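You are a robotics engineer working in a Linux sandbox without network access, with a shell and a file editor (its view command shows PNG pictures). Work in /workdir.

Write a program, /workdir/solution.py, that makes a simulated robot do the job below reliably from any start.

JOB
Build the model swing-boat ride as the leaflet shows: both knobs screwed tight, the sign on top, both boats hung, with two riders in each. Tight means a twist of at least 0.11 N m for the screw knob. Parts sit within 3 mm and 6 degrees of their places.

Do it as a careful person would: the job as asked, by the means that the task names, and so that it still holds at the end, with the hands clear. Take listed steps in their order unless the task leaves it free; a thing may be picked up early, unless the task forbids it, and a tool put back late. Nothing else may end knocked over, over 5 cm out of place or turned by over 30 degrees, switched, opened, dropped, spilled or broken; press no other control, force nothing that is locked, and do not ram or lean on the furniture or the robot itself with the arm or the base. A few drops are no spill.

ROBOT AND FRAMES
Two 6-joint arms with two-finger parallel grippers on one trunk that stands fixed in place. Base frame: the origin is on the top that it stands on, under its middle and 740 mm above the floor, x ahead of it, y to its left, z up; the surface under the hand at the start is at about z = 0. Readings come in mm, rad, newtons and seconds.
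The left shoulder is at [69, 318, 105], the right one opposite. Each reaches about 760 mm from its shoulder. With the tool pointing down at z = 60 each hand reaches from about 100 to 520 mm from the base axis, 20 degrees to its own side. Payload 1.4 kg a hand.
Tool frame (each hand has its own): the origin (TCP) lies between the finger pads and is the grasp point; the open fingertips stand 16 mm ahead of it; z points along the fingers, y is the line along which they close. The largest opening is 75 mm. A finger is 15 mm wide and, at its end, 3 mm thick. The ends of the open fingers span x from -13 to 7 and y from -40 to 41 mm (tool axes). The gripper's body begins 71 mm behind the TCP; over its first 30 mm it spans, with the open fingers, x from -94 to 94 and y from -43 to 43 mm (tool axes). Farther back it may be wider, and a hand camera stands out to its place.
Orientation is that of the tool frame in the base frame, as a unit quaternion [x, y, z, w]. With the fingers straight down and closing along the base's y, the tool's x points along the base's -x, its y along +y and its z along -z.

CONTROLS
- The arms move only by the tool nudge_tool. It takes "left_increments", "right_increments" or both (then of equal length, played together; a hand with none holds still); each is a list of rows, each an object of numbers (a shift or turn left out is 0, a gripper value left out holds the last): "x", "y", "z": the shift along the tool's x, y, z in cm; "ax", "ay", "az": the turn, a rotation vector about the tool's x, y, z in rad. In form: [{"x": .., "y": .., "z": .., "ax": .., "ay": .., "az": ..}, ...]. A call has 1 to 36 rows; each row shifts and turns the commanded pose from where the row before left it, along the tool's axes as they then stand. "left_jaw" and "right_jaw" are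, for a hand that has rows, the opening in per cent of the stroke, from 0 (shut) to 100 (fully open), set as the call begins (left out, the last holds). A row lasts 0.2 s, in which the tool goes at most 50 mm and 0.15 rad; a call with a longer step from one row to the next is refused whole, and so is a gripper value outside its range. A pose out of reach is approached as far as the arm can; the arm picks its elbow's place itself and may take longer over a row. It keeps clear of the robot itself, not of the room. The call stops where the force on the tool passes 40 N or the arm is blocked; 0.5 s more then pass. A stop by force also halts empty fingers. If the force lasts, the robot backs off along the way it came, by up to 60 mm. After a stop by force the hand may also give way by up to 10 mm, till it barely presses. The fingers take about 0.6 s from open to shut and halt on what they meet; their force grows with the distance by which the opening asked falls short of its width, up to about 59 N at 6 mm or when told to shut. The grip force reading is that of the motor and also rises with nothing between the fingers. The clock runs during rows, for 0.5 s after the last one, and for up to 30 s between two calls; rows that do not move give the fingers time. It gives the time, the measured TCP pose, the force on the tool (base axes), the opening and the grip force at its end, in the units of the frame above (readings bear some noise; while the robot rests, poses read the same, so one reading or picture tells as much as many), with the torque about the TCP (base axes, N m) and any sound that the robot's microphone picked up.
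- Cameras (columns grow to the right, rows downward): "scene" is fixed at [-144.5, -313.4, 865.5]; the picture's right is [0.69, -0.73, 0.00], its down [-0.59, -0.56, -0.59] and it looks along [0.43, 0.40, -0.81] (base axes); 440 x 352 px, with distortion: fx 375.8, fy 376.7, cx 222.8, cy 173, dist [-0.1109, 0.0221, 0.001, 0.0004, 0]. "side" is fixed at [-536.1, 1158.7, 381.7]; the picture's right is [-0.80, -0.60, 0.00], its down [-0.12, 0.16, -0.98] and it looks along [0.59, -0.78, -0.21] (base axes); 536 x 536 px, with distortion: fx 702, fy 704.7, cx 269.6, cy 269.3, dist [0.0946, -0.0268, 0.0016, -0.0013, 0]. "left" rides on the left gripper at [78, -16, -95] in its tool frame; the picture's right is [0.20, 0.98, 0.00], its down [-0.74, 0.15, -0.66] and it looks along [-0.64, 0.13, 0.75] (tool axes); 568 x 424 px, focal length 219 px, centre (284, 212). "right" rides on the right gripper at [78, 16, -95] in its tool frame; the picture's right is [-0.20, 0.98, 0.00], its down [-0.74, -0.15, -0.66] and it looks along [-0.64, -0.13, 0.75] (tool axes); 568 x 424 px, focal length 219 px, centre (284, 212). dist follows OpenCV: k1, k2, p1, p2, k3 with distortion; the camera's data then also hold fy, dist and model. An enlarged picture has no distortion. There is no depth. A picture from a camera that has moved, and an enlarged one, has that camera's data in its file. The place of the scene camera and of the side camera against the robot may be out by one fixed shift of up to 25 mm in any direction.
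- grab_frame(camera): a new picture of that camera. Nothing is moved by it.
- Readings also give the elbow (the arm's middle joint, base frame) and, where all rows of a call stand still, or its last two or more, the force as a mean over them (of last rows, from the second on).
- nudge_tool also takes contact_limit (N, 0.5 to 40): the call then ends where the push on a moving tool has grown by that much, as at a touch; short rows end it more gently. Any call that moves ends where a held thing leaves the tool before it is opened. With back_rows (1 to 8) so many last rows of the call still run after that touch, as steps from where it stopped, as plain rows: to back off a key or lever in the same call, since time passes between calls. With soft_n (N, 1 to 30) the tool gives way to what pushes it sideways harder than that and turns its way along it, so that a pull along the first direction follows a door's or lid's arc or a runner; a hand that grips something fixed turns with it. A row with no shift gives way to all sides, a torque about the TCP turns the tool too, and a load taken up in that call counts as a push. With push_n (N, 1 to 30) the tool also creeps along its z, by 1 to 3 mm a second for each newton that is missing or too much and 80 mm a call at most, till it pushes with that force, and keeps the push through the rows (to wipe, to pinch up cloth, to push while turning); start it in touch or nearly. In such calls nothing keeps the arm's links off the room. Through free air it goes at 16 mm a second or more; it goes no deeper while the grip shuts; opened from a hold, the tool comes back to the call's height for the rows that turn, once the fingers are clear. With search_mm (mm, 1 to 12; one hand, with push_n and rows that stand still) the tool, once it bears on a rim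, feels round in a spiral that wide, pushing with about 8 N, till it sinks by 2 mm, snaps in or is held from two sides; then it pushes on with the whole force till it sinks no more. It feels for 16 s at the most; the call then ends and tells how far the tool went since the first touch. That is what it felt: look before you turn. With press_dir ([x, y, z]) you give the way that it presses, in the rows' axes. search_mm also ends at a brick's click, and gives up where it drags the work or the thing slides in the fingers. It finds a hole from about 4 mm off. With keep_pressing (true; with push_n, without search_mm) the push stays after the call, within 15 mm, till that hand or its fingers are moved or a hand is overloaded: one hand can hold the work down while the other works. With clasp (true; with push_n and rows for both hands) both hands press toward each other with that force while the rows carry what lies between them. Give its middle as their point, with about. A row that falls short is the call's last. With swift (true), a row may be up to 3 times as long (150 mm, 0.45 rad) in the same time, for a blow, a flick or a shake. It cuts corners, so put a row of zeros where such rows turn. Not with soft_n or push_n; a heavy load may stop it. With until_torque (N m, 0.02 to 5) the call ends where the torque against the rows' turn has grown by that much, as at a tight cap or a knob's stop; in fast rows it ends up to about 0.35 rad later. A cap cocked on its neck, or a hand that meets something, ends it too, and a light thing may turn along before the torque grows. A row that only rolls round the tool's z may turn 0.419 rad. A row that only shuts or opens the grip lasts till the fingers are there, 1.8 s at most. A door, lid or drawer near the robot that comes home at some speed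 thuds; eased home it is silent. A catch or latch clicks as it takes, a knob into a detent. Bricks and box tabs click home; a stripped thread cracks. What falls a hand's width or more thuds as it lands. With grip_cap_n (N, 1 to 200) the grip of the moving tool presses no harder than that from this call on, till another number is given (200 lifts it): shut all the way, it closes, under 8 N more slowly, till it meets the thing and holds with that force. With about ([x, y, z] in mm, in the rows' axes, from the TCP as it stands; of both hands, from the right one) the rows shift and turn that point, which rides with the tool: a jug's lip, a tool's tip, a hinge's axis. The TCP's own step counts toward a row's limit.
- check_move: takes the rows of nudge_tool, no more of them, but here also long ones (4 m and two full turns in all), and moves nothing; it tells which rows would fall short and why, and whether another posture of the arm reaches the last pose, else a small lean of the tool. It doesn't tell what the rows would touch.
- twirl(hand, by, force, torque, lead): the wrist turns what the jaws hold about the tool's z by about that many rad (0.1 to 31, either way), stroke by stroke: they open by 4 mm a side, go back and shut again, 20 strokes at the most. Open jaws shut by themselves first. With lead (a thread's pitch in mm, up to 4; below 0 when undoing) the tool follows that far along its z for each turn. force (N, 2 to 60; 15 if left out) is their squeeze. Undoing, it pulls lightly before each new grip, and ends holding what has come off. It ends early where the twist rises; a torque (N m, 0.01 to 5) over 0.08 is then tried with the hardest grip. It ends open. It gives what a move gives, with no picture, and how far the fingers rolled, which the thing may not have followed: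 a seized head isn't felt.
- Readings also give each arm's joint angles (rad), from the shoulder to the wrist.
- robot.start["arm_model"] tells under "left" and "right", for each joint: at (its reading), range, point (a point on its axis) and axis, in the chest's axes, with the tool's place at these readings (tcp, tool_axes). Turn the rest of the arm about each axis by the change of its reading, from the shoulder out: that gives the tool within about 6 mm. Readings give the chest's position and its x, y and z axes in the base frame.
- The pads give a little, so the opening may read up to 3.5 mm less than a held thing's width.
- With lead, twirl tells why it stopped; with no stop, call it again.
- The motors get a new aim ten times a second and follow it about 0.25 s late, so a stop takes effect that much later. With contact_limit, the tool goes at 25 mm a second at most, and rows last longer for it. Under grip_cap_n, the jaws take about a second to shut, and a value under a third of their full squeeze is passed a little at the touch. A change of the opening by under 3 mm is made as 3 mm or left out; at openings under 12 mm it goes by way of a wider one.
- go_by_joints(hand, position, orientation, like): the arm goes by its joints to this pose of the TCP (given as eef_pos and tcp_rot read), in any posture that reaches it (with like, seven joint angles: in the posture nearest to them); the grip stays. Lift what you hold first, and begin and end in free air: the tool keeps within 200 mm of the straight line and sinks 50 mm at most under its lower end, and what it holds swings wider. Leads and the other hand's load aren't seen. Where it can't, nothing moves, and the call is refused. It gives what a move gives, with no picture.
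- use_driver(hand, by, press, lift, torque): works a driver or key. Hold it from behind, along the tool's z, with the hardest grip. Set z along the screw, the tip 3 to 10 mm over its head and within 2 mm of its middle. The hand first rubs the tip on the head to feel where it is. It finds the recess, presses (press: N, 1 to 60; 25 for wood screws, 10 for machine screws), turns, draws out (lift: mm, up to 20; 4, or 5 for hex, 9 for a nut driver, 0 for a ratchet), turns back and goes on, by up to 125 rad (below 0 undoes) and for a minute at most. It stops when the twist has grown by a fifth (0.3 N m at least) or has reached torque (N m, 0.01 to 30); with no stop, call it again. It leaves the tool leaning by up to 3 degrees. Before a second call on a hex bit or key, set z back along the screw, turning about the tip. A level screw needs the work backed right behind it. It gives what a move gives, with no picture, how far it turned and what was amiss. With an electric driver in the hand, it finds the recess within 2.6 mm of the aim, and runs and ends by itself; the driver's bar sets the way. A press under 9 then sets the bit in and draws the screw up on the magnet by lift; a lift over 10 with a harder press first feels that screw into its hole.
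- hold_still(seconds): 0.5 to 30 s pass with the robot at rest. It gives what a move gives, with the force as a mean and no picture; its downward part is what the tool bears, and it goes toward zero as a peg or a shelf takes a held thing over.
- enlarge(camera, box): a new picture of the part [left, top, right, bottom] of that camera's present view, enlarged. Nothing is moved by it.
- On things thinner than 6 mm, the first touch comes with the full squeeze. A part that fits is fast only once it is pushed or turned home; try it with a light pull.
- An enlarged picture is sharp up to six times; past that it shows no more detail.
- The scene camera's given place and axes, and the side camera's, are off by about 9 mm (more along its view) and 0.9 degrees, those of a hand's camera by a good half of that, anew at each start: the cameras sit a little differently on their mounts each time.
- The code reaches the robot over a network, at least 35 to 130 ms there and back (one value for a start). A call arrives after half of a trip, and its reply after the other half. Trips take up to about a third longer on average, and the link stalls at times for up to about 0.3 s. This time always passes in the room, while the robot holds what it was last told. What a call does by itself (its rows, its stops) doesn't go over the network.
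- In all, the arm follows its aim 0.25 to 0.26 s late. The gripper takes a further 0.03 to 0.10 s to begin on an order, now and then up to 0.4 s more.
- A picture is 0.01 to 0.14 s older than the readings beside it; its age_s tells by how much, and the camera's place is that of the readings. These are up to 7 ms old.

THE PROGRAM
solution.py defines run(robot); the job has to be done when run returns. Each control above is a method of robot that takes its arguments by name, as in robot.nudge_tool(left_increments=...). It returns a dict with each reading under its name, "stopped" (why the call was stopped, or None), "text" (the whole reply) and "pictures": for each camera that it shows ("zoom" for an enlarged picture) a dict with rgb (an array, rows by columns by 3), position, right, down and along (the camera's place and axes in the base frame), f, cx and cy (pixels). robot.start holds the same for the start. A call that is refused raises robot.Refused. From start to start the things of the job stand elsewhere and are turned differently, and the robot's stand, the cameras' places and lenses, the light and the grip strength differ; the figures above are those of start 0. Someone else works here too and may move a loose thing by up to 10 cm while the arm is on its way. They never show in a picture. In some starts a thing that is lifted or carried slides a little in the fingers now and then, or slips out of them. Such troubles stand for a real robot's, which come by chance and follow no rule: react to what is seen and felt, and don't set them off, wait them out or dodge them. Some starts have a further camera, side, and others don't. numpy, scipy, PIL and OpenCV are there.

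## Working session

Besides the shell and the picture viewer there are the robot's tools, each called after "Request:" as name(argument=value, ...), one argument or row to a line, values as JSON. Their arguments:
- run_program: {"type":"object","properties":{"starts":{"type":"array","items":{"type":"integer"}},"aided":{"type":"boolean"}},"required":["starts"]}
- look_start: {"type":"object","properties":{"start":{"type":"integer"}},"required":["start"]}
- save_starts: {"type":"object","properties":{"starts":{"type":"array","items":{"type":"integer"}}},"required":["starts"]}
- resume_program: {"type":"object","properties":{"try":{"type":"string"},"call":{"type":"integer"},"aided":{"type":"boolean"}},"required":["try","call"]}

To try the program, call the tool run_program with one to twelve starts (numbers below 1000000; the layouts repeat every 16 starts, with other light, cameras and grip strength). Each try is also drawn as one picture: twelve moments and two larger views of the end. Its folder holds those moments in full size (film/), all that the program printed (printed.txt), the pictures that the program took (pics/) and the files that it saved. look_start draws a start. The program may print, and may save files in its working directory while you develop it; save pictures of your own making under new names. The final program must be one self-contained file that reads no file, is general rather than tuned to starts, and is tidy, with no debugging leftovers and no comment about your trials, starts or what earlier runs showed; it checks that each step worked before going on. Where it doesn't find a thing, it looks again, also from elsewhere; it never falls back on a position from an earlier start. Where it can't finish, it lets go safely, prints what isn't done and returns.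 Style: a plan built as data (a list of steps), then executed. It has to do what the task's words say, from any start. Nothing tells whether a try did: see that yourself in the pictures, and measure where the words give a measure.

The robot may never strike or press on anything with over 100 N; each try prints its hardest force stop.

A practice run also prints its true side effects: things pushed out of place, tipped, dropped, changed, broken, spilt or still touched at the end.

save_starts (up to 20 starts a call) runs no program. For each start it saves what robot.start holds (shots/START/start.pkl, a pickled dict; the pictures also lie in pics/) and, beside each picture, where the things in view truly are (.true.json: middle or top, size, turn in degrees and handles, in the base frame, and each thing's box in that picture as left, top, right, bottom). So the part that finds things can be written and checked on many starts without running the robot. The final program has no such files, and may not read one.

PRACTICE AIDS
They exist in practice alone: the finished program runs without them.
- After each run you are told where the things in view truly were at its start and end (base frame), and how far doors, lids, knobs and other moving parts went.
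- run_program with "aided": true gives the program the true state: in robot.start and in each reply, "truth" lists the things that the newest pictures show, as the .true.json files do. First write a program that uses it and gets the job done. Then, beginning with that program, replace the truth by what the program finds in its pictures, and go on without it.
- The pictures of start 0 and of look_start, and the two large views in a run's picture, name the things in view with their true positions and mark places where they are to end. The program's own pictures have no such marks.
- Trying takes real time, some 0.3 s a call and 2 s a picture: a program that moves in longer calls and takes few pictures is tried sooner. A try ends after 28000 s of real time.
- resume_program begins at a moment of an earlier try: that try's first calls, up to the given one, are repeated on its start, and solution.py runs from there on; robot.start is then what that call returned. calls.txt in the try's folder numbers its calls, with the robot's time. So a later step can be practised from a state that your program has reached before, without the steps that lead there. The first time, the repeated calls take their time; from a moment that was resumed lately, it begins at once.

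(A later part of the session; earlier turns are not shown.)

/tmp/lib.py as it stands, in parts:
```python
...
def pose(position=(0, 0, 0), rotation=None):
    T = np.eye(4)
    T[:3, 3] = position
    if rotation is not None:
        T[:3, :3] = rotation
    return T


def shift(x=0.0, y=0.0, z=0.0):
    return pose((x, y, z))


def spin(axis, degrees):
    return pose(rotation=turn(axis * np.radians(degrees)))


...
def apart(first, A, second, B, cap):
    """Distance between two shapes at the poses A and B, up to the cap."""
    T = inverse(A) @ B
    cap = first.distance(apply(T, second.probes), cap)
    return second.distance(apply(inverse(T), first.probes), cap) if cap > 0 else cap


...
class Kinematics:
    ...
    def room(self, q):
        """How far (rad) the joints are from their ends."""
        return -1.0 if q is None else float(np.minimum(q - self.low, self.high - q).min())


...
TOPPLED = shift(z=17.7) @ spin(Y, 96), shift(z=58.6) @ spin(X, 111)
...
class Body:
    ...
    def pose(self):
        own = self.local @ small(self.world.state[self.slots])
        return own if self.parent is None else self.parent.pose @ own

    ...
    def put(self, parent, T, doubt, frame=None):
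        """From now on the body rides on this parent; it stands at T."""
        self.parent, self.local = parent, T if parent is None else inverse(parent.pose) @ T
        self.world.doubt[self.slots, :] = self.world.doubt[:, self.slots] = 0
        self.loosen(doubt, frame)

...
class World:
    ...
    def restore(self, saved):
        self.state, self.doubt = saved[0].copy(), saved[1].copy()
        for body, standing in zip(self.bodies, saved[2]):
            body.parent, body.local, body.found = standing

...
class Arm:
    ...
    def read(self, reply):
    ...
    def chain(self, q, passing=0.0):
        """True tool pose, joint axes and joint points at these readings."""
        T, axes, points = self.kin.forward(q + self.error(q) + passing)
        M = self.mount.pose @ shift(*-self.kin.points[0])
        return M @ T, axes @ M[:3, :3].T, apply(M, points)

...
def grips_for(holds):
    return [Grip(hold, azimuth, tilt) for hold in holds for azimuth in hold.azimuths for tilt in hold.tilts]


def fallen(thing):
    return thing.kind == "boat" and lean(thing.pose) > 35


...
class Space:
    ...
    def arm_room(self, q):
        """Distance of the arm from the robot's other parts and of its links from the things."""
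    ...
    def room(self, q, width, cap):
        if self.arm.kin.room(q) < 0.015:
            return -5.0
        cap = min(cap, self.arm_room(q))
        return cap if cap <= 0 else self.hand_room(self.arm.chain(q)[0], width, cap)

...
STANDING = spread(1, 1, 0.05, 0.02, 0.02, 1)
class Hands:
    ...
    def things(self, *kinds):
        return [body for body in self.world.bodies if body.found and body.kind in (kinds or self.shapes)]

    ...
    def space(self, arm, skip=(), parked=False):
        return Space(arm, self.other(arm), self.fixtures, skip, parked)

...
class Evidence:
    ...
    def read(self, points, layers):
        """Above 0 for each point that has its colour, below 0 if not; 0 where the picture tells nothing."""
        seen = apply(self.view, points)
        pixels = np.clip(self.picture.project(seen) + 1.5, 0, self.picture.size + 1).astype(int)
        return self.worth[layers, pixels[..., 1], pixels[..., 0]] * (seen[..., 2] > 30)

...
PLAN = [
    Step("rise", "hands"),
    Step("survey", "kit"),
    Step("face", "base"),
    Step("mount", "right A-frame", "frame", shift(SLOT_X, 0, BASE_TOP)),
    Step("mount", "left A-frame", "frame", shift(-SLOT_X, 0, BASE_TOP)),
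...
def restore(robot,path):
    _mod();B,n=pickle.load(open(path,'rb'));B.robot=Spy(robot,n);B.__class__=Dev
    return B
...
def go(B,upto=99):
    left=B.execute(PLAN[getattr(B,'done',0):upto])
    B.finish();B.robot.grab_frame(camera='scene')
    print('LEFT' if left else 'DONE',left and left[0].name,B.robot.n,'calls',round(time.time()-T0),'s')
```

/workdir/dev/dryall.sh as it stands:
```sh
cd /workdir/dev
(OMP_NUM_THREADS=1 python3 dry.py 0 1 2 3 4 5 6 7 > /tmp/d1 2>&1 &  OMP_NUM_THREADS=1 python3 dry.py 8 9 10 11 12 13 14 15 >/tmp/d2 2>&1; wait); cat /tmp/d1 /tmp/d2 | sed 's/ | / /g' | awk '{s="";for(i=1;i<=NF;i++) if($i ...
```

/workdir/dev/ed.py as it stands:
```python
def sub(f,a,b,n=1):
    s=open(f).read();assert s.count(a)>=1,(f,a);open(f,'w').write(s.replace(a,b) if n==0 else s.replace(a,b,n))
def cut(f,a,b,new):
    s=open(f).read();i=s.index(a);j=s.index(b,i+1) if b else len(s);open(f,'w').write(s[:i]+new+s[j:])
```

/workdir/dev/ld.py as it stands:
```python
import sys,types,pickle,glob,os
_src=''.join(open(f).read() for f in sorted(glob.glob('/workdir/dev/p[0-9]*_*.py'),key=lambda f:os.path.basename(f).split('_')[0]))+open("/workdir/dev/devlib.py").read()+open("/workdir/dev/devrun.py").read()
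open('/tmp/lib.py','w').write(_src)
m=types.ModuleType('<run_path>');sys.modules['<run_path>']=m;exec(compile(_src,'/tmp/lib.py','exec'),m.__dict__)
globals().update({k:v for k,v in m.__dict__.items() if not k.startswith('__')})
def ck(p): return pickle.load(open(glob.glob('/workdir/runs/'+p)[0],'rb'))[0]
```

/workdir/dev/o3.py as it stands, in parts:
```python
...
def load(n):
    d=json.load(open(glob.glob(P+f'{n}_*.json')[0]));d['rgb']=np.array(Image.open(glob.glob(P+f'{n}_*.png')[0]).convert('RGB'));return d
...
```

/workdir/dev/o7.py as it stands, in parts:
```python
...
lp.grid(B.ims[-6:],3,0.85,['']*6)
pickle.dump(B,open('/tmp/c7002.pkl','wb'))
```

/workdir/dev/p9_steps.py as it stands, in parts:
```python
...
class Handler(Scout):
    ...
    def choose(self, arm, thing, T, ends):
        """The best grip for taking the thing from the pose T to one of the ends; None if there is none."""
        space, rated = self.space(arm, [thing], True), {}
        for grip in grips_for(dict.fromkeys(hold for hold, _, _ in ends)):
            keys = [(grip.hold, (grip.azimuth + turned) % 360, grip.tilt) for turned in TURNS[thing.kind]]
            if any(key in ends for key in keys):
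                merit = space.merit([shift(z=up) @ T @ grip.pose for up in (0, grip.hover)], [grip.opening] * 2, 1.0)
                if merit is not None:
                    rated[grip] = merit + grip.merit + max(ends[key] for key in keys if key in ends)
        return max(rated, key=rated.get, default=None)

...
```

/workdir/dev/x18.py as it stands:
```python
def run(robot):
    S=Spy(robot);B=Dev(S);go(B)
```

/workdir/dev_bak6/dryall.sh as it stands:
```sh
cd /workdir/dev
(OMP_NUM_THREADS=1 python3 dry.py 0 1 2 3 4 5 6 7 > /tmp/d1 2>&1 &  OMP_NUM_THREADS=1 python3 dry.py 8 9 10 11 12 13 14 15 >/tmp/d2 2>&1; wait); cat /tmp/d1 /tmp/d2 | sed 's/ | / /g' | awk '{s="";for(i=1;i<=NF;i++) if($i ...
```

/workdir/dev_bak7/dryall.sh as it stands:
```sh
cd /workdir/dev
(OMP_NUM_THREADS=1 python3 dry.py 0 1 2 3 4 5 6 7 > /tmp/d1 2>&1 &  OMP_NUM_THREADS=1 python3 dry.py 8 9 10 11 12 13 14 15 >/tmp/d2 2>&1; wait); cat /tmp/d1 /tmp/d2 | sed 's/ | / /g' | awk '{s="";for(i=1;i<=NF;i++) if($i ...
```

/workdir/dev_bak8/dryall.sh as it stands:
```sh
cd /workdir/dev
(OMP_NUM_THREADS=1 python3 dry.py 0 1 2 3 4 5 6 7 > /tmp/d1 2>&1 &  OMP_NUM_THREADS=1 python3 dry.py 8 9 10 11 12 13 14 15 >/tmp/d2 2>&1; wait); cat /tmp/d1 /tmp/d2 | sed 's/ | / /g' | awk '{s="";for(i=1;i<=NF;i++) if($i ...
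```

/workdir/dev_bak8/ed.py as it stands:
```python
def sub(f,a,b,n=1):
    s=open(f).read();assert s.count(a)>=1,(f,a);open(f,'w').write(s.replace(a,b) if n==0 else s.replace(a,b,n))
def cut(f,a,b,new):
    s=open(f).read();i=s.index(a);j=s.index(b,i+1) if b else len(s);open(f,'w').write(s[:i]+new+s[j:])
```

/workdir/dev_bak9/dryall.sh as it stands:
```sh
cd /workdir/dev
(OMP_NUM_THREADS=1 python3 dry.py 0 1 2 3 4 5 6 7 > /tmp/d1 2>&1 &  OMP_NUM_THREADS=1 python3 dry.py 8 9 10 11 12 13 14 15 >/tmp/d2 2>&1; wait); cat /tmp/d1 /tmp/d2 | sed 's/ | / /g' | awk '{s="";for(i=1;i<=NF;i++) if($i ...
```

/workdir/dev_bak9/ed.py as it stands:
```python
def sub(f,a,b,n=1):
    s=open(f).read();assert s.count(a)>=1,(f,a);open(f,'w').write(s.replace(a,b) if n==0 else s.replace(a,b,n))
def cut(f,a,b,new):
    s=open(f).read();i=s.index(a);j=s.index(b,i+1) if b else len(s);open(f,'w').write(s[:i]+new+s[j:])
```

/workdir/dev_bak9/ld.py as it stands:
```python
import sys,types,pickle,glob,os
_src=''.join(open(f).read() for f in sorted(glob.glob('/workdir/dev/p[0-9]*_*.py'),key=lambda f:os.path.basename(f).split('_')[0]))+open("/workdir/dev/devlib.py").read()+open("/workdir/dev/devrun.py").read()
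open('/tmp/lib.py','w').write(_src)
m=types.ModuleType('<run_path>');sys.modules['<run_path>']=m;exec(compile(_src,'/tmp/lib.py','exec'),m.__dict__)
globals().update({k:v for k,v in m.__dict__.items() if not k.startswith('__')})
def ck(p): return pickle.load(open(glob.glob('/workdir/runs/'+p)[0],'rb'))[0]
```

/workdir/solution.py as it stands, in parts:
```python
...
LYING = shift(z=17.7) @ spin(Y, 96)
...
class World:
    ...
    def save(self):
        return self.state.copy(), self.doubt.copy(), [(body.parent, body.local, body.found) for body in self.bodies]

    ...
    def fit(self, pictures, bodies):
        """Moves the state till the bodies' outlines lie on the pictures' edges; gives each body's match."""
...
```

```bash
cd /workdir/dev; cat i3.py; sed -n 1,60p dry.py
```

```text
# random lying boats, dry
src=open('/workdir/dev/dry.py').read();exec(src[:src.index("if __name__")])
n=int(sys.argv[1]);B=Dry(n)
for st in PLAN[2:11]: getattr(B,st.action)(st)
saved=B.world.save();rng=np.random.default_rng(n);qs=[a.joints_for(a.parked) for a in B.arms]
F=B.fixtures[-1];real=shift(20)@F[1];B.fixtures[-1]=F[0],shift(float(os.environ.get('FX',0)))@F[1]
only=[int(a) for a in sys.argv[3:]]
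for k in range(int(sys.argv[2])):
    B.world.restore(saved);B.log=[]
    for a,q in zip(B.arms,qs): a.q=a.command=a.aim=q;a.held=None
    b=max(B.things('boat'),key=lambda b:b.pose[1,3])
    while 1:
        c=rng.uniform([300,-280],[500,220]);T=shift(*c)@spin(Z,rng.uniform(0,360))@shift(-60)@LYING@spin(Z,180*rng.integers(2))
        f=B.floor(apply(T,b.shape.corners)[:,:2]);T=shift(z=f[:4].max()+.5)@T
        if all(apart(o.shape,o.pose,b.shape,T,5)>-1 for o in B.things() if o is not b) and np.ptp(f[:12])==0 and apart(F[0],real,b.shape,T,5)>0: break
    if only and k not in only: continue
    b.put(None,T,spread());t0=time.time();r=True
    try: e=B.ends(B.left,b,[B.base.pose@PLAN[11].place@shift(*o) for o in WAYS["boat"].stations]);B.log.append("boa%s"%B.relay(b,e));B.mount(PLAN[11]);B.mount(PLAN[12])
    except Setback as e: r=str(e)
    print(n,k,c.round(),round(np.degrees(np.arctan2(T[1,2],T[0,2]))),round(T[2,3]),r,' '.join(x for x in B.log if 'boa' in x or '!' in x),round(time.time()-t0),flush=True)
# offline dry run: perfect perception, no physics
exec(open('/workdir/dev/ld.py').read())
import json,time
def layout(n):
    tr={}
    for f in glob.glob(f'/workdir/shots/{n}/pics/*.true.json'):
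        for t in json.load(open(f))['things']: tr[t['name']]=t
    return true_things(list(tr.values()))
OFF=float(os.environ.get('OFF',0))
class R:
    def __init__(s,n): s.start=pickle.load(open(f'/workdir/shots/{n}/start.pkl','rb'))
class Dry(Builder):
    def __init__(s,n,jit=None):
        super().__init__(R(n));s.log=[];s.calls=0
        L=layout(n)
        for k,T in L:
            b=next(b for b in s.missing() if b.kind==k);b.found=True;b.sightings=2;b.put(None,T,spread())
        for a in s.arms: a.q=a.command=a.aim=a.joints_for(a.posted(*PARKED[a.name]))
        far=max(apply(b.pose,b.shape.corners)[:,0].max() for b in s.things('board'))
        s.fixtures.append((Shape([box((0,100),(-180,600),(0,300),'')],spacing=100),shift(far+10)@spin(Y,25)))
    def follow(s,arm,postures,pace=30,free=True):
        s.calls+=1
        for q in postures:
            if arm.kin.room(q)<0.01: s.log.append(f'!limit{np.argmin(np.minimum(q-arm.kin.low,arm.kin.high-q))+1}')
        arm.q=arm.command=arm.aim=postures[-1]
    def send(s,*a,**k): s.calls+=1
    def jaw(s,arm,o,cap=0):
        s.calls+=1;arm.width=o if o else s.want
        for f,sd in zip(arm.fingers,SIDES): f.local=shift(y=sd*arm.width/2)
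    def grasp(s,arm,thing,grip):
        s.want=grip.width-1;s.log.append(f'{arm.name[0].upper()}{thing.kind[:3]}/t{grip.tilt}'+('w' if grip.width==11.6 else '')+(str(thing.pose[:2,3].round()) if thing.kind in('boat',) else ''));super().grasp(arm,thing,grip)
    def park(s,arm): s.log.append('park'+arm.name[0]);super().park(arm)
    def view(s,arm): s.calls+=1
    def scan(s,*a): return {b:1 for b in s.things()}
    def look(s,*a,**k): s.calls+=2;return {b:1 for b in s.things()}
    def stir(s,*a): pass
    def centre(s,st):
        b=s.fitted[st.name];b.local=b.local@shift(OFF);super().centre(st)
    def trace(s,*a): pass
    def post(s,poses,point,r):
        q=s.right.q;super().post(poses,point,r)
        with s.left.supposing(s.left.joints_near(poses[0])):
            e=np.vstack([apply(b.pose,b.shape.points) for b in s.things()]);e=e[np.linalg.norm(e-point,axis=1)<r][::5]
            s.log.append(('*' if s.right.q is not q else '')+'o%.1f'%(s.sight(s.right,e).mean()))
    def screw_old(s,arm,place):
        hold=inverse(arm.held.local);sp=s.space(arm,[arm.held])
        free=lambda a:all(sp.merit([place()@shift(z=z)@spin(Z,a)@hold],[38],.8) is not None for z in(0,7))
        s.log.append('sw%d'%sum(5*len(list(itertools.takewhile(free,range(5*sd,130*sd,5*sd)))) for sd in(1,-1)))
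        s.carry(arm,place());s.let_go(arm,s.base,place(),spread())
    def fit_knob(s,arm,place,b): s.carry(arm,place()@shift(z=6.5));s.let_go(arm,s.base,place()@shift(z=6.5),spread())
    def tighten(s,st):
        k=s.fitted[st.name];w=Screwing(s,s.left,k,lambda:s.base.pose@st.place);s.log.append(f"sw{w.first-w.last}t{w.grip.tilt}")
        P=[w.at(a,u) for a in range(w.last,w.first+1,10) for u in(0,32)];s.make_way(s.left,P);s.travel(s.left,w.at(w.angle,32));s.post(P,w.place()[:3,3],60);s.glide(s.left,w.at(w.angle));w.sweep(w.last,True);k.put(s.base,w.place(),spread());s.glide(s.left,w.at(w.angle,32));K=pose(w.place()[:3,3]);s.base.put(None,K@spin(Z,-float(os.environ.get("TURN",5.5)))@inverse(K)@s.base.pose,spread())
def rphi(B):
    o=B.base.pose[:2,3]-B.left.kin.points[0,:2];return round(np.linalg.norm(o)),round(heading(B.base.pose)+90-np.degrees(np.arctan2(o[1],o[0])))
if __name__=='__main__':
  for n in map(int,sys.argv[1:]):
    t0=time.time();B=Dry(n);P=B.base.pose;a=rphi(B)
    for st in PLAN[2:]:
        try: getattr(B,st.action)(st)
```

```bash
cd /workdir/dev; nproc; cat > /tmp/e.py <<'E'
s=open('i3.py').read()
s=s.replace("PLAN[2:11]","PLAN[2:12]").replace("PLAN[11]","PLAN[112]").replace("PLAN[12])","PLAN[13])").replace("PLAN[112]","PLAN[12]").replace("@shift(-60)@LYING","@(shift(0,55) if REST else shift(-60))@TOPPLED[REST]").replace("rng.uniform([300,-280],[500,220])","rng.uniform([220,-220],[480,160])").replace("only=[","REST=int(os.environ.get('REST',1));only=[").replace("np.ptp(f[:12])==0","np.ptp(f[:12] if not REST else f)==0").replace("    if only and","    if only and").replace("round(T[2,3]),r","round(T[2,3]),round(T[2,1]),r")
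open('i7.py','w').write(s)
E
python3 /tmp/e.py; (OMP_NUM_THREADS=1 timeout 550 python3 i7.py 10 16 >/tmp/d1 2>&1 & OMP_NUM_THREADS=1 timeout 550 python3 i7.py 3 16 > /tmp/d2 2>&1; wait); cut -c1-200 /tmp/d1 /tmp/d2
```

```text
2
Traceback (most recent call last):
  File "/workdir/dev/i7.py", line 18, in <module>
    try: e=B.ends(B.left,b,[B.base.pose@PLAN[12].place@shift(*o) for o in WAYS["boat"].stations]);B.log.append("boa%s"%B.relay(b,e));B.mount(PLAN[12]);B.mount(PLAN[13])
                                                                                                                                     ~~~~~~~^^^^^^^^^^
  File "/tmp/lib.py", line 2055, in mount
    getattr(self, "fit_" + step.kind)(arm, place, parent)
    ~~~~~~~~~~~~~~~~~~~~~~~~~~~~~~~~~^^^^^^^^^^^^^^^^^^^^
  File "/tmp/lib.py", line 1782, in fit_boat
    self.check_hook(arm)
    ~~~~~~~~~~~~~~~^^^^^
  File "/tmp/lib.py", line 1771, in check_hook
    pictures, start = [self.zoom(each, apply(boat.pose, 80 * Z), 55) for each in self.arms], world.save()
                       ~~~~~~~~~^^^^^^^^^^^^^^^^^^^^^^^^^^^^^^^^^^^^
  File "/tmp/lib.py", line 1058, in zoom
    return Picture(self.robot.enlarge(camera=arm.name, box=frame)["pictures"]["zoom"], arm.camera)
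                   ^^^^^^^^^^^^^^^^^^
AttributeError: 'R' object has no attribute 'enlarge'
Traceback (most recent call last):
  File "/workdir/dev/i7.py", line 18, in <module>
    try: e=B.ends(B.left,b,[B.base.pose@PLAN[12].place@shift(*o) for o in WAYS["boat"].stations]);B.log.append("boa%s"%B.relay(b,e));B.mount(PLAN[12]);B.mount(PLAN[13])
                                                                                                                                     ~~~~~~~^^^^^^^^^^
  File "/tmp/lib.py", line 2055, in mount
    getattr(self, "fit_" + step.kind)(arm, place, parent)
    ~~~~~~~~~~~~~~~~~~~~~~~~~~~~~~~~~^^^^^^^^^^^^^^^^^^^^
  File "/tmp/lib.py", line 1782, in fit_boat
    self.check_hook(arm)
    ~~~~~~~~~~~~~~~^^^^^
  File "/tmp/lib.py", line 1771, in check_hook
    pictures, start = [self.zoom(each, apply(boat.pose, 80 * Z), 55) for each in self.arms], world.save()
                       ~~~~~~~~~^^^^^^^^^^^^^^^^^^^^^^^^^^^^^^^^^^^^
  File "/tmp/lib.py", line 1058, in zoom
    return Picture(self.robot.enlarge(camera=arm.name, box=frame)["pictures"]["zoom"], arm.camera)
                   ^^^^^^^^^^^^^^^^^^
AttributeError: 'R' object has no attribute 'enlarge'
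```

```bash
cd /workdir/dev; sed -i 's/^    def stir(s,\*a): pass/    def stir(s,*a): pass\n    def check_hook(s,*a): pass/' dry.py; (OMP_NUM_THREADS=1 timeout 550 python3 i7.py 10 16 >/tmp/d1 2>&1 & OMP_NUM_THREADS=1 timeout 550 python3 i7.py 3 16 > /tmp/d2 2>&1; wait); cut -c1-200 /tmp/d1 /tmp/d2
```

```text
10 0 [ 353. -168.] 158 59 1 True Rboa/t-60[ 404. -189.] boaTrue Lboa/t40[400. -45.] Lboa/t35[ 160. -140.] 15
10 1 [308.  -1.] -179 79 -1 True Rboa/t-60[363.  -0.] boaTrue Lboa/t40[200. 140.] Lboa/t40[400. -45.] 5
10 2 [256. 124.] -9 59 -1 True Rboa/t-20[202. 133.] boaTrue Rboa/t-60[300.  63.] Lboa/t40[200. 140.] Lboa/t40[400. -45.] 67
10 3 [307.  38.] -34 79 1 True Rboa/t-30[261.  69.] boaTrue Rboa/t-60[300.  63.] Lboa/t40[ 160. -140.] Lboa/t40[400. -45.] 76
10 4 [ 259. -168.] 0 59 1 the right arm has no room Rboa/t-40[ 204. -168.] 60
10 5 [369. -78.] 138 79 1 True Rboa/t-70[ 410. -115.] boaTrue Lboa/t40[400. -45.] Lboa/t65[ 240. -260.] 21
10 6 [309. -22.] 108 79 -1 True Lboa/t-60[325. -75.] boaTrue Lboa/t40[200. 140.] Lboa/t40[400. -45.] 11
10 7 [341. -27.] 27 79 -1 the right arm has no room Lboa/t-40[292. -52.] boaTrue Rboa/t-40[297.  36.] 138
10 8 [298.  26.] -67 79 1 True Rboa/t-60[276.  77.] boaTrue Lboa/t40[400. -45.] Lboa/t35[ 160. -140.] 15
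10 9 [ 312. -183.] 165 59 1 True Rboa/t-60[ 365. -197.] boaTrue Lboa/t40[400. -45.] Lboa/t35[ 160. -140.] 15
10 10 [ 426. -203.] 135 59 -1 True Rboa/t80[ 465. -242.] boaTrue Lboa/t40[340.  40.] Lboa/t40[400. -45.] 4
10 11 [ 223. -212.] 51 59 -1 True Lboa/t80[ 188. -255.] boaTrue Lboa/t40[340.  40.] Lboa/t40[400. -45.] 10
10 12 [437. -54.] -72 79 1 True Rboa/t-70[420.  -2.] boaTrue Lboa/t40[400. -45.] Lboa/t65[ 240. -260.] 16
10 13 [339.  13.] -99 79 -1 True Rboa/t-30[347.  67.] boaTrue Rboa/t-60[300.  63.] Lboa/t40[200. 140.] Lboa/t40[400. -45.] 66
3 0 [372. -41.] -172 79 -1 True Rboa/t-60[427. -33.] boaTrue Lboa/t65[ 400. -145.] Rboa/t30[160.  60.] Lboa/t35[340. -40.] 29
3 1 [ 384. -107.] 177 79 1 True Rboa/t-70[ 439. -110.] boaTrue Lboa/t40[160. 100.] Lboa/t65[ 400. -145.] 21
3 2 [366. -68.] 131 79 -1 True Rboa/t80[ 402. -110.] boaTrue Lboa/t40[340. -40.] Lboa/t65[ 400. -145.] 11
3 3 [ 270. -139.] -141 79 1 True Rboa/t-90[ 313. -104.] boaTrue Rboa/t-70[423. -22.] Lboa/t40[160. 100.] Lboa/t65[ 400. -145.] 73
3 4 [311. -88.] 83 79 1 True Rboa/t-40[ 304. -142.] boaTrue Rboa/t-70[423. -44.] Lboa/t40[160. 100.] Lboa/t65[ 400. -145.] 71
3 5 [345. -90.] 4 79 1 no hand can take the boat Rboa/t120[290. -94.] boaTrue Rboa/t120[297. -36.] Rboa/t120[297. -36.] Rboa/t120[297. -36.] Rboa/t120[297. -36.] 259
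```

```bash
cd /workdir/dev; cat > /tmp/e.py <<'E'
s=open('i7.py').read()
s=s.replace("    except Setback as e: r=str(e)","""    except Setback as e:
        r=str(e);tb=e.__traceback__
        while tb.tb_next: print(tb.tb_frame.f_code.co_name,end=' ');tb=tb.tb_next
        v=tb.tb_frame.f_locals
        if 'goal' in v:
            sp=v['self']
            for q in (v['start'],v['goal']):
                T_=sp.arm.chain(q)[0];print(T_[:3,3].round(),sp.room(q,v['width'],25),sp.arm_room(q),sp.arm.kin.room(q),[(round(apart(o,O,sp.load[0][0],T_@sp.load[0][1],30)),O[:3,3].round()) for o,O in sp.obstacles if apart(o,O,sp.load[0][0],T_@sp.load[0][1],30)<5])""")
open('i7.py','w').write(s)
E
python3 /tmp/e.py; (OMP_NUM_THREADS=1 timeout 550 python3 i7.py 10 16 4 >/tmp/d1 2>&1 & OMP_NUM_THREADS=1 timeout 550 python3 i7.py 10 16 7 > /tmp/d2 2>&1; wait); cut -c1-300 /tmp/d1 /tmp/d2
```

```text
<module> relay <genexpr> transfer pick grasp grasp reach travel Traceback (most recent call last):
  File "/workdir/dev/i7.py", line 18, in <module>
    try: e=B.ends(B.left,b,[B.base.pose@PLAN[12].place@shift(*o) for o in WAYS["boat"].stations]);B.log.append("boa%s"%B.relay(b,e));B.mount(PLAN[12]);B.mount(PLAN[13])
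                                                                                                                       ~~~~~~~^^^^^
  File "/tmp/lib.py", line 1653, in relay
    return any(self.transfer(arm, thing, poses)
               for stage in stages for arm, poses in zip(self.arms[::-1], itertools.tee(stage)))
  File "/tmp/lib.py", line 1653, in <genexpr>
    return any(self.transfer(arm, thing, poses)
               ~~~~~~~~~~~~~^^^^^^^^^^^^^^^^^^^
  File "/tmp/lib.py", line 1639, in transfer
    self.pick(arm, thing, grip)
    ~~~~~~~~~^^^^^^^^^^^^^^^^^^
  File "/tmp/lib.py", line 1533, in pick
    self.grasp(arm, thing, grip)
    ~~~~~~~~~~^^^^^^^^^^^^^^^^^^
  File "<string>", line 31, in grasp
  File "/tmp/lib.py", line 1522, in grasp
    self.reach(arm, thing, grip)
    ~~~~~~~~~~^^^^^^^^^^^^^^^^^^
  File "/tmp/lib.py", line 1510, in reach
    self.travel(arm, over(hover))
    ~~~~~~~~~~~^^^^^^^^^^^^^^^^^^
  File "/tmp/lib.py", line 1037, in travel
    route = self.space(arm).route(goal, arm.width)
  File "/tmp/lib.py", line 892, in route
    raise Setback(f"the {self.arm.name} arm has no room")
<run_path>.Setback: the right arm has no room

During handling of the above exception, another exception occurred:

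Traceback (most recent call last):
  File "/workdir/dev/i7.py", line 26, in <module>
    T_=sp.arm.chain(q)[0];print(T_[:3,3].round(),sp.room(q,v['width'],25),sp.arm_room(q),sp.arm.kin.room(q),[(round(apart(o,O,sp.load[0][0],T_@sp.load[0][1],30)),O[:3,3].round()) for o,O in sp.obstacles if apart(o,O,sp.load[0][0],T_@sp.load[0][1],30)<5])
                                                                                                                                                                                                                        ~~~~~~~^^^
IndexError: list index out of range
<module> mount fetch <genexpr> relay <genexpr> transfer pick grasp grasp reach travel Traceback (most recent call last):
  File "/workdir/dev/i7.py", line 18, in <module>
    try: e=B.ends(B.left,b,[B.base.pose@PLAN[12].place@shift(*o) for o in WAYS["boat"].stations]);B.log.append("boa%s"%B.relay(b,e));B.mount(PLAN[12]);B.mount(PLAN[13])
                                                                                                                                     ~~~~~~~^^^^^^^^^^
  File "/tmp/lib.py", line 2043, in mount
    self.fetch(step.kind, stations())
    ~~~~~~~~~~^^^^^^^^^^^^^^^^^^^^^^^
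  File "/tmp/lib.py", line 1667, in fetch
    if any(self.relay(thing, ends) for thing in loose if fallen(thing)):
       ~~~^^^^^^^^^^^^^^^^^^^^^^^^^^^^^^^^^^^^^^^^^^^^^^^^^^^^^^^^^^^^^
  File "/tmp/lib.py", line 1667, in <genexpr>
    if any(self.relay(thing, ends) for thing in loose if fallen(thing)):
           ~~~~~~~~~~^^^^^^^^^^^^^
  File "/tmp/lib.py", line 1653, in relay
    return any(self.transfer(arm, thing, poses)
               for stage in stages for arm, poses in zip(self.arms[::-1], itertools.tee(stage)))
  File "/tmp/lib.py", line 1653, in <genexpr>
    return any(self.transfer(arm, thing, poses)
               ~~~~~~~~~~~~~^^^^^^^^^^^^^^^^^^^
  File "/tmp/lib.py", line 1639, in transfer
    self.pick(arm, thing, grip)
    ~~~~~~~~~^^^^^^^^^^^^^^^^^^
  File "/tmp/lib.py", line 1533, in pick
    self.grasp(arm, thing, grip)
    ~~~~~~~~~~^^^^^^^^^^^^^^^^^^
  File "<string>", line 31, in grasp
  File "/tmp/lib.py", line 1522, in grasp
    self.reach(arm, thing, grip)
    ~~~~~~~~~~^^^^^^^^^^^^^^^^^^
  File "/tmp/lib.py", line 1510, in reach
    self.travel(arm, over(hover))
    ~~~~~~~~~~~^^^^^^^^^^^^^^^^^^
  File "/tmp/lib.py", line 1037, in travel
    route = self.space(arm).route(goal, arm.width)
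  File "/tmp/lib.py", line 892, in route
    raise Setback(f"the {self.arm.name} arm has no room")
<run_path>.Setback: the right arm has no room

During handling of the above exception, another exception occurred:

Traceback (most recent call last):
  File "/workdir/dev/i7.py", line 26, in <module>
    T_=sp.arm.chain(q)[0];print(T_[:3,3].round(),sp.room(q,v['width'],25),sp.arm_room(q),sp.arm.kin.room(q),[(round(apart(o,O,sp.load[0][0],T_@sp.load[0][1],30)),O[:3,3].round()) for o,O in sp.obstacles if apart(o,O,sp.load[0][0],T_@sp.load[0][1],30)<5])
                                                                                                                                                                                                                        ~~~~~~~^^^
IndexError: list index out of range
```

```bash
cd /workdir/dev; cat > /tmp/e.py <<'E'
from ed import *
sub('p9_steps.py','''        space, rated = self.space(arm, [thing], True), {}
        for grip in grips_for(dict.fromkeys''','''        space, rated = self.space(arm, [] if fallen(thing) else [thing], True), {}
        for grip in grips_for(dict.fromkeys''')
s=open('i7.py').read()
a=s.index("        if 'goal' in v:");b=s.index("    print(n,k,")
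open('i7.py','w').write(s[:a]+s[b:])
E
PYTHONPATH=. python3 /tmp/e.py; (OMP_NUM_THREADS=1 timeout 560 python3 i7.py 10 24 >/tmp/d1 2>&1 & REST=0 OMP_NUM_THREADS=1 timeout 560 python3 i7.py 3 24 > /tmp/d2 2>&1; wait); cut -c1-200 /tmp/d1 /tmp/d2
```

```text
10 0 [ 353. -168.] 158 59 1 True Rboa/t-60[ 404. -189.] boaTrue Lboa/t40[400. -45.] Lboa/t35[ 160. -140.] 16
10 1 [308.  -1.] -179 79 -1 True Rboa/t-60[363.  -0.] boaTrue Lboa/t40[200. 140.] Lboa/t40[400. -45.] 5
10 2 [256. 124.] -9 59 -1 True Rboa/t-20[202. 133.] boaTrue Rboa/t-60[300.  63.] Lboa/t40[200. 140.] Lboa/t40[400. -45.] 65
10 3 [307.  38.] -34 79 1 True Rboa/t-20[261.  69.] boaTrue Rboa/t-60[300.  63.] Lboa/t40[ 160. -140.] Lboa/t40[400. -45.] 80
10 4 [ 259. -168.] 0 59 1 True Rboa/t40[ 204. -168.] boaTrue Rboa/t-60[300.  63.] Lboa/t40[ 160. -140.] Lboa/t40[400. -45.] 81
10 5 [369. -78.] 138 79 1 True Rboa/t-70[ 410. -115.] boaTrue Lboa/t40[400. -45.] Lboa/t65[ 240. -260.] 24
10 6 [309. -22.] 108 79 -1 True Lboa/t-60[325. -75.] boaTrue Lboa/t40[200. 140.] Lboa/t40[400. -45.] 12
3 0 [277.  95.] -123 40 0 True Rboa/t20[310. 146.] boaTrue Lboa/t65[ 400. -145.] Lboa/t65[ 320. -280.] 16
3 1 [322. -38.] 53 38 0 True Rboa/t0[286. -85.] boaTrue Rboa/t40[156. 127.] Lboa/t65[ 400. -145.] Rboa/t25[160. 140.] Lboa/t35[340. -40.] 87
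3 2 [366. -68.] -139 38 0 True Rboa/t20[412. -29.] boaTrue Lboa/t65[ 400. -145.] Lboa/t65[ 320. -280.] 16
3 3 [264. 146.] -135 40 0 True Rboa/t30[307. 189.] boaTrue Lboa/t65[ 400. -145.] Lboa/t65[ 320. -280.] 18
3 4 [356.  -9.] 71 38 0 True Rboa/t10[337. -66.] boaTrue Rboa/t40[156. 127.] Lboa/t65[ 320. -280.] Lboa/t65[ 400. -145.] 76
3 5 [421. -70.] 7 38 0 True Rboa/t10[362. -78.] boaTrue Rboa/t40[156. 127.] Lboa/t65[ 320. -280.] Lboa/t65[ 400. -145.] 78
3 6 [431.  92.] 91 18 0 True Lboa/t40[433.  32.] boaTrue Lboa/t40[160. 180.] Lboa/t65[ 400. -145.] 27
3 7 [247. -52.] 140 38 0 True Rboa/t-10[293. -90.] boaTrue Lboa/t65[ 400. -145.] Rboa/t25[160. 100.] Lboa/t35[340. -40.] 33
3 8 [293. -91.] 81 38 0 True Lboa/t40[ 283. -150.] boaTrue Lboa/t40[160. 140.] Lboa/t65[ 400. -145.] 29
3 9 [ 325. -119.] -107 38 0 True Rboa/t20[343. -62.] boaTrue Lboa/t65[ 400. -145.] Lboa/t65[ 320. -280.] 17
3 10 [300. -79.] -84 38 0 True Rboa/t-10[294. -19.] boaTrue Lboa/t65[ 400. -145.] Rboa/t25[160. 100.] Lboa/t35[340. -40.] 35
3 11 [424. -24.] 58 38 0 True Rboa/t-10[392. -74.] boaTrue Rboa/t40[156. 127.] Lboa/t65[ 400. -145.] Rboa/t25[160. 140.] Lboa/t35[340. -40.] 99
```

```bash
cd /workdir/dev; sed -n 703,716p ../runs/071_start7002/calls.txt; cat > o8.py <<'E'
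from rp import *
B=pickle.load(open('/tmp/c7002.pkl','rb'))
b=next(b for b in B.things('boat') if fallen(b));b.found=False;b.put(None,shift(398,-35,40)@spin(Z,-89),STANDING)
B.robot=None;B.ims=None;B.__class__=Dev;B.done=13
pickle.dump((B,712),open('/workdir/dev/s7002.pkl','wb'))
E
python3 o8.py; cat > x32.py <<'E'
def run(robot):
    B=restore(robot,'/workdir/dev/s7002.pkl')
    for a in B.arms: a.read(robot.start);a.command=a.aim=a.q
    go(B)
E
./build.sh x32.py; cat build.sh; python3 -c "
from ld import *
for k,s in enumerate(PLAN): print(k,s.action,s.name)" | sed -n 10,16p
```

```text
703 1238.6 s enlarge
704 1239.4 s nudge_tool
705 1240.4 s nudge_tool
706 1242.8 s nudge_tool
707 1242.9 s enlarge
708 1245.6 s nudge_tool
709 1246.6 s nudge_tool
710 1247.6 s nudge_tool
711 1250.9 s nudge_tool
712 1251.9 s nudge_tool
713 1252.0 s grab_frame
714 1257.3 s nudge_tool
715 1258.9 s nudge_tool
716 1259.0 s grab_frame
#!/bin/bash
cd /workdir/dev; cat p0_* p1_* p2_* p3_* p4_* p5_* p6_* p7_* p8_* p8a_* p8b_* p9_* p9a_* p9b_* devlib.py devrun.py "$@" > ../solution.py; python3 -m py_compile ../solution.py
9 tighten left knob
10 face ride
11 mount sign
12 mount right boat
13 mount left boat
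14 mount far rider of the right boat
15 mount near rider of the right boat
```

Request:
resume_program(
  try="071_start7002",
  call=712,
  aided=true,
)

```text
start 7002: the program ran to its end; ended at 1733 s after 301 calls; force stops 0; side effects: none; picture: runs/073_start7002/film.png
truly, at the start (base frame, mm): ride base middle [325.0, 275.0, 11.0], turned -72.0 degrees; a-frame middle [383.0, 621.0, 91.0], turned -80.0 degrees; a-frame middle [400.0, 523.0, 91.0], turned -80.0 degrees; cross beam middle [206.0, 560.0, 34.0], turned -80.0 degrees; swing boat middle [400.0, 55.0, 88.0], turned -90.0 degrees; swing boat middle [400.0, -45.0, 88.0], turned -90.0 degrees; rider doll middle [230.0, 70.0, 39.0], turned -90.0 degrees; rider doll middle [230.0, 15.0, 39.0], turned -90.0 degrees; rider doll middle [230.0, -40.0, 39.0], turned -90.0 degrees; rider doll middle [230.0, -95.0, 39.0], turned -90.0 degrees; ride sign middle [295.0, -15.0, 33.0], turned -90.0 degrees; screw knob middle [270.0, 602.0, 34.0], turned -80.0 degrees; screw knob middle [287.0, 503.0, 34.0], turned -80.0 degrees; swing-boat ride leaflet middle [603.0, 264.0, 133.0], turned -89.0 degrees; boat board middle [330.0, -15.0, 10.0], turned -90.0 degrees; frame board middle [315.0, 579.0, 14.0], turned -80.0 degrees
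truly, at the end (base frame, mm): ride base middle [325.0, 259.0, 11.0], turned -53.0 degrees; a-frame middle [265.0, 338.0, 93.0], turned 127.0 degrees; a-frame middle [385.0, 179.0, 93.0], turned 127.0 degrees; cross beam middle [325.0, 259.0, 163.0], turned 127.0 degrees; swing boat middle [356.0, 218.0, 124.0], turned -53.0 degrees; swing boat middle [294.0, 298.0, 124.0], turned -53.0 degrees; rider doll middle [379.0, 236.0, 85.0], turned 115.0 degrees; rider doll middle [333.0, 200.0, 85.0], turned -55.0 degrees; rider doll middle [316.0, 315.0, 84.0], turned 112.0 degrees; rider doll middle [271.0, 280.0, 86.0], turned -35.0 degrees; ride sign middle [326.0, 259.0, 181.0], turned -53.0 degrees; screw knob middle [265.0, 338.0, 183.0], turned 136.0 degrees; screw knob middle [385.0, 179.0, 183.0], turned 64.0 degrees; frame board middle [315.0, 579.0, 14.0], turned -80.0 degrees
   relay of fallen 747 True true-est [-2.3  0.9  0.6] tilt 0
DONE [] 1013 calls 775 s
```

```bash
cd /workdir; ls -d runs/070_* | tr '\n' ' '; ls runs/070_start529/ck* 2>/dev/null | tr '\n' ' '; grep -A4 HOOK runs/073_start7002/notes.txt | cut -c1-200; grep -n "relay\|grasp.*boat" runs/073_start7002/notes.txt | cut -c1-150
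```

```text
runs/070_start524 runs/070_start525 runs/070_start526 runs/070_start527 runs/070_start528 runs/070_start529 runs/070_start530 runs/070_start531 runs/070_start532 runs/070_start533 runs/070_start534 runs/070_start536 runs/070_start529/ck_132_5.pkl runs/070_start529/ck_173_6.pkl runs/070_start529/ck_207_7.pkl runs/070_start529/ck_2_1.pkl runs/070_start529/ck_32_2.pkl runs/070_start529/ck_365_8.pkl runs/070_start529/ck_408_9.pkl runs/070_start529/ck_51_3.pkl runs/070_start529/ck_623_10.pkl runs/070_start529/ck_623_11.pkl runs/070_start529/ck_666_12.pkl runs/070_start529/ck_710_13.pkl runs/070_start529/ck_753_14.pkl runs/070_start529/ck_799_15.pkl runs/070_start529/ck_845_16.pkl runs/070_start529/ck_887_17.pkl runs/070_start529/ck_932_18.pkl runs/070_start529/ck_937_19.pkl runs/070_start529/ck_93_4.pkl runs/070_start529/ck_942_20.pkl   HOOK 777 [0.61, 0.44]
    781 boa99 fra99 bea75 boa*63 boa41 kno66 sig46 true-est [ 0.9  0.2 -0.7] tilt 1
      off 781 [-1.5 27.1 15. ]
    787 boa97 fra89 fra99 bea68 boa*62 boa48 kno68 kno64 sig33 true-est [ 0.9 -0.  -0.3] tilt 1
      off 787 [-0.8  1.5 13.6]
12:  grasp 721 right boat [302. -36.  76.] 90 -60 7.6
24:  grasp 747 left boat [ 340. -198.    0.] 90 60 7.6
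```

```bash
cd /workdir/dev; cat > x33.py <<'E'
def run(robot):
    B=restore(robot,'/workdir/runs/070_start529/ck_710_13.pkl')
    b=next(b for b in B.things('boat') if b.parent is None);b.put(None,b.pose@spin(Z,180),STANDING)
    go(B)
E
./build.sh x33.py
```

```text
(no output)
```

Request:
resume_program(
  try="070_start529",
  call=710,
  aided=true,
)

```text
start 529: the program ran to its end; ended at 1820 s after 329 calls; force stops 0; side effects: none; picture: runs/074_start529/film.png
truly, at the start (base frame, mm): ride base middle [274.0, 270.0, 11.0], turned -81.0 degrees; a-frame middle [329.0, 589.0, 91.0], turned -87.0 degrees; a-frame middle [334.0, 490.0, 91.0], turned -87.0 degrees; cross beam middle [146.0, 550.0, 34.0], turned -87.0 degrees; swing boat middle [350.0, 55.0, 88.0], turned -90.0 degrees; swing boat middle [350.0, -45.0, 88.0], turned -90.0 degrees; rider doll middle [180.0, 70.0, 39.0], turned -90.0 degrees; rider doll middle [180.0, 15.0, 39.0], turned -90.0 degrees; rider doll middle [180.0, -40.0, 39.0], turned -90.0 degrees; rider doll middle [180.0, -95.0, 39.0], turned -90.0 degrees; ride sign middle [245.0, -15.0, 33.0], turned -90.0 degrees; screw knob middle [214.0, 584.0, 34.0], turned -87.0 degrees; screw knob middle [219.0, 484.0, 34.0], turned -87.0 degrees; swing-boat ride leaflet middle [545.0, 254.0, 133.0], turned -91.0 degrees; frame board middle [256.0, 556.0, 14.0], turned -87.0 degrees; boat board middle [280.0, -15.0, 10.0], turned -90.0 degrees
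truly, at the end (base frame, mm): ride base middle [294.0, 274.0, 11.0], turned -55.0 degrees; a-frame middle [237.0, 357.0, 93.0], turned 124.0 degrees; a-frame middle [351.0, 193.0, 93.0], turned 125.0 degrees; cross beam middle [293.0, 275.0, 163.0], turned 125.0 degrees; swing boat middle [322.0, 234.0, 124.0], turned -55.0 degrees; swing boat middle [265.0, 314.0, 124.0], turned -55.0 degrees; rider doll middle [345.0, 250.0, 85.0], turned 119.0 degrees; rider doll middle [298.0, 216.0, 85.0], turned -40.0 degrees; rider doll middle [287.0, 330.0, 85.0], turned 119.0 degrees; rider doll middle [241.0, 296.0, 86.0], turned -33.0 degrees; ride sign middle [294.0, 275.0, 181.0], turned -55.0 degrees; screw knob middle [237.0, 357.0, 183.0], turned 115.0 degrees; screw knob middle [351.0, 193.0, 183.0], turned 38.0 degrees; frame board middle [256.0, 556.0, 14.0], turned -87.0 degrees
mount left boat: the hook opens away from the bar
   recover at 763
mount left boat: the boat can't be brought to its place as it is held
   recover at 763
DONE [] 1039 calls 961 s
```

```bash
cd /workdir; grep -n "HOOK\|grasp.*boat" runs/074_start529/notes.txt | cut -c1-150; diff -r dev_bak9 dev -x '*.pkl' -x __pycache__ | grep -v "^Only in" | cut -c1-150 | head -120
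```

```text
2:  grasp 710 right boat [338. -34.  20.] 270 25 7.6
13:  grasp 736 left boat [298.   2.  20.] 90 30 7.6
26:  HOOK 763 [0.57, 0.74]
32:  grasp 777 right boat [321.  20.  20.] 90 30 7.6
43:  grasp 804 left boat [299.   2.  20.] 90 30 7.6
56:  HOOK 830 [0.76, 0.57]
diff -r -x '*.pkl' -x __pycache__ dev_bak9/devrun.py dev/devrun.py
23a24,29
>     def check_hook(s,arm):
>         w=s.world;fit=w.fit;log=[]
>         def spy(p,b): m=fit(p,b);log.append(round(float(m.get(b[0],0)),2));return m
>         w.fit=spy
>         try: super().check_hook(arm)
>         finally: del w.fit;note('  HOOK',s.robot.n,log)
diff -r -x '*.pkl' -x __pycache__ dev_bak9/dry.py dev/dry.py
36a37
>     def check_hook(s,*a): pass
diff -r -x '*.pkl' -x __pycache__ dev_bak9/p4_parts.py dev/p4_parts.py
12c12,13
< LYING = shift(z=17.7) @ spin(Y, 96)
---
> # How a boat rests after a fall: on a flank, or on a bow and its hook's head.
> TOPPLED = shift(z=17.7) @ spin(Y, 96), shift(z=58.6) @ spin(X, 111)
diff -r -x '*.pkl' -x __pycache__ dev_bak9/p7_plan.py dev/p7_plan.py
36c36,38
<         *(Hold((-s * 10.9, y, 9), (90, 270), ASLANT, 12, DECK, 34, 38, 40, -0.5, s * 90) for y in (-20, 20)))],
---
>         *(Hold((-s * 10.9, y, 9), (90, 270), ASLANT, 12, DECK, 34, 38, 40, -0.5, s * 90) for y in (-20, 20)),
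>         *(Hold((0, y, z), (90, 270), range(s * 60, s * 141, s * 10), 10, 7.6, 18, 24, 40, 1)
>           for y, z in ((15.1, 92), (-11, 114))))],
73a76
>         self.standing = np.array([not body.carrier() for body in bodies] + [True] * len(fixtures))
95c98,99
<         for k in np.flatnonzero(np.linalg.norm(self.middles[:, None] - links, axis=2).min(1) < self.radii + 50):
---
>         near = np.linalg.norm(self.middles[:, None] - links, axis=2).min(1) < self.radii + 50
>         for k in np.flatnonzero(near & self.standing):
diff -r -x '*.pkl' -x __pycache__ dev_bak9/p8a_find.py dev/p8a_find.py
139c139
<             rests.append((LYING, 360))
---
>             rests += [(rest, 360) for rest in TOPPLED]
157c157
<         for T in ways if body.kind == "boat" else ways[:1]:
---
>         for T in ways if lean(guess) > 35 else ways[:1]:
diff -r -x '*.pkl' -x __pycache__ dev_bak9/p9_steps.py dev/p9_steps.py
70c70
<         space, rated = self.space(arm, [thing], True), {}
---
>         space, rated = self.space(arm, [] if fallen(thing) else [thing], True), {}
250c250,252
<             stages += [spots(160, 5, EVERY_WAY), spots(80, 5, EVERY_WAY, LYING @ spin(Z, 180 * (thing.pose[2, 0] > 0)))]
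---
>             rests = [rest @ spin(Z, turned) for rest in TOPPLED for turned in (0, 180)]
>             rest = max(rests, key=lambda T: T[2, :3] @ thing.pose[2, :3])
>             stages += [spots(160, 5, EVERY_WAY), spots(80, 5, EVERY_WAY, rest)]
diff -r -x '*.pkl' -x __pycache__ dev_bak9/p9a_build.py dev/p9a_build.py
92a93,104
>     def check_hook(self, arm):
>         """Makes sure that the held boat is the way round that it is taken to be; if not, it counts as turned."""
>         boat, world, matches = arm.held, self.world, []
>         pictures, start = [self.zoom(each, apply(boat.pose, 80 * Z), 55) for each in self.arms], world.save()
>         for turned in (0, 180):
>             world.restore(start)
>             boat.put(arm, boat.pose @ spin(Z, turned), IN_HAND, arm.pose)
>             matches.append(world.fit(pictures, [boat]).get(boat, 0))
>         if matches[1] > matches[0] + 0.15:
>             raise Setback("the hook opens away from the bar")
>         world.restore(start)
> 
94a107
>         self.check_hook(arm)
97a111,113
>             if np.linalg.norm(self.offset(arm.held, place, PIVOT * Z) - (0, behind, above)) > 12:
>                 self.carry(arm, place() @ shift(0, 70, 17), 10)
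>                 raise Setback("the hook is held up on its way over the bar")
```

```bash
cd /workdir/dev; timeout 570 bash dryall.sh
```

```text
 0 (305, 35) (287, 52) moved 19 17 sw120t40 sw100t35 | Lboa/t40 Lboa/t65 Lrid/t0 Lrid/t-5 Lrid/t-5 Rrid/t0 Lrid/t-5 514 41
 1 (216, 17) (224, 44) moved 10 25 sw110t35 sw70t35 | Lboa/t40 Lboa/t35 Lrid/t0 Lrid/t-5 Lrid/t0 Lrid/t-10 486 33
 2 (355, 40) (296, 52) moved 73 5 sw120t40 sw100t35 | Lboa/t65 Rboa/t20 Lboa/t50 Lrid/t-5 Rrid/t0 Lrid/t-5 Rrid/t0 Lrid/t0 Rrid/t0 Lrid/t-5 602 45
 3 (293, 25) (278, 52) moved 16 25 sw120t40 sw100t35 | Lboa/t40 Lboa/t65 Lrid/t0 Lrid/t-5 Lrid/t-5 Lrid/t-15 489 39
 4 (254, 29) (275, 51) moved 24 25 sw120t40 sw100t40 | Lboa/t40 Lboa/t60 Lrid/t0 Lrid/t-5 Lrid/t-5 Lrid/t-15 481 39
 5 (239, 0) (271, 50) moved 32 49 sw120t40 sw90t30 | Lboa/t40 Lboa/t40 Lrid/t0 Lrid/t-5 Lrid/t0 Lrid/t-5 479 31
 6 (245, 17) (273, 50) moved 28 33 sw120t40 sw90t30 | Lboa/t50 Rboa/t25 Lboa/t35 Lrid/t0 Lrid/t-5 Lrid/t-15 Rrid/t0 Lrid/t-5 548 32
 7 (248, 25) (264, 50) moved 15 25 sw120t40 sw90t35 | Lboa/t40 Lboa/t45 Lrid/t0 Lrid/t-5 Lrid/t0 Lrid/t-5 481 30
 8 (208, 35) (259, 50) moved 64 25 sw120t40 sw90t35 | Lboa/t40 Lboa/t60 Lrid/t0 Lrid/t-5 Lrid/t-5 Lrid/t-10 487 37
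 9 (265, 34) (275, 51) moved 10 17 sw120t40 sw100t40 | Lboa/t45 Lboa/t65 Lrid/t0 Lrid/t-5 Lrid/t-5 Rrid/t0 Lrid/t-5 516 32
 10 (266, 23) (266, 50) moved 7 25 sw120t40 sw90t35 | Lboa/t40 Lboa/t40 Lrid/t0 Lrid/t-5 Lrid/t0 Lrid/t-5 479 30
 11 (266, 7) (272, 50) moved 11 45 sw120t40 sw90t35 | Lboa/t40 Lboa/t40 Lrid/t0 Lrid/t-5 Lrid/t0 Lrid/t-5 485 30
 12 (314, 25) (281, 52) moved 34 25 sw120t40 sw100t35 | Lboa/t50 Rboa/t20 Lboa/t20 Lrid/t0 Lrid/t-5 Lrid/t-10 Rrid/t0 Lrid/t-5 548 35
 13 (228, -2) (250, 45) moved 24 49 sw110t35 sw80t30 | Lboa/t35 Lboa/t45 Lrid/t0 Lrid/t-5 Lrid/t0 Lrid/t-10 479 31
 14 (291, 29) (283, 51) moved 9 21 sw120t40 sw100t35 | Lboa/t40 Lboa/t60 Lrid/t0 Lrid/t-5 Lrid/t-5 Lrid/t-10 485 32
 15 (304, 73) (287, 51) moved 18 -23 sw120t40 sw100t30 | Lboa/t65 Rboa/t20 Lboa/t50 Lrid/t-5 Rrid/t0 Lrid/t-5 Rrid/t0 Lrid/t0 Rrid/t0 Lrid/t-5 608 40
```

```bash
cd /workdir/dev; cat > /tmp/e.py <<'E'
from ed import *
sub('devrun.py',"        def spy(p,b): m=fit(p,b);log.append(round(float(m.get(b[0],0)),2));return m\n",
"""        def spy(p,b):
            st=w.save();one=[]
            for q in p: one.append(round(float(fit([q],b).get(b[0],-1)),2));w.restore(st)
            m=fit(p,b);log.append((round(float(m.get(b[0],0)),2),*one));return m
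""")
E
PYTHONPATH=. python3 /tmp/e.py; ./build.sh x18.py; grep -c "def spy" ../solution.py
```

```text
1
```

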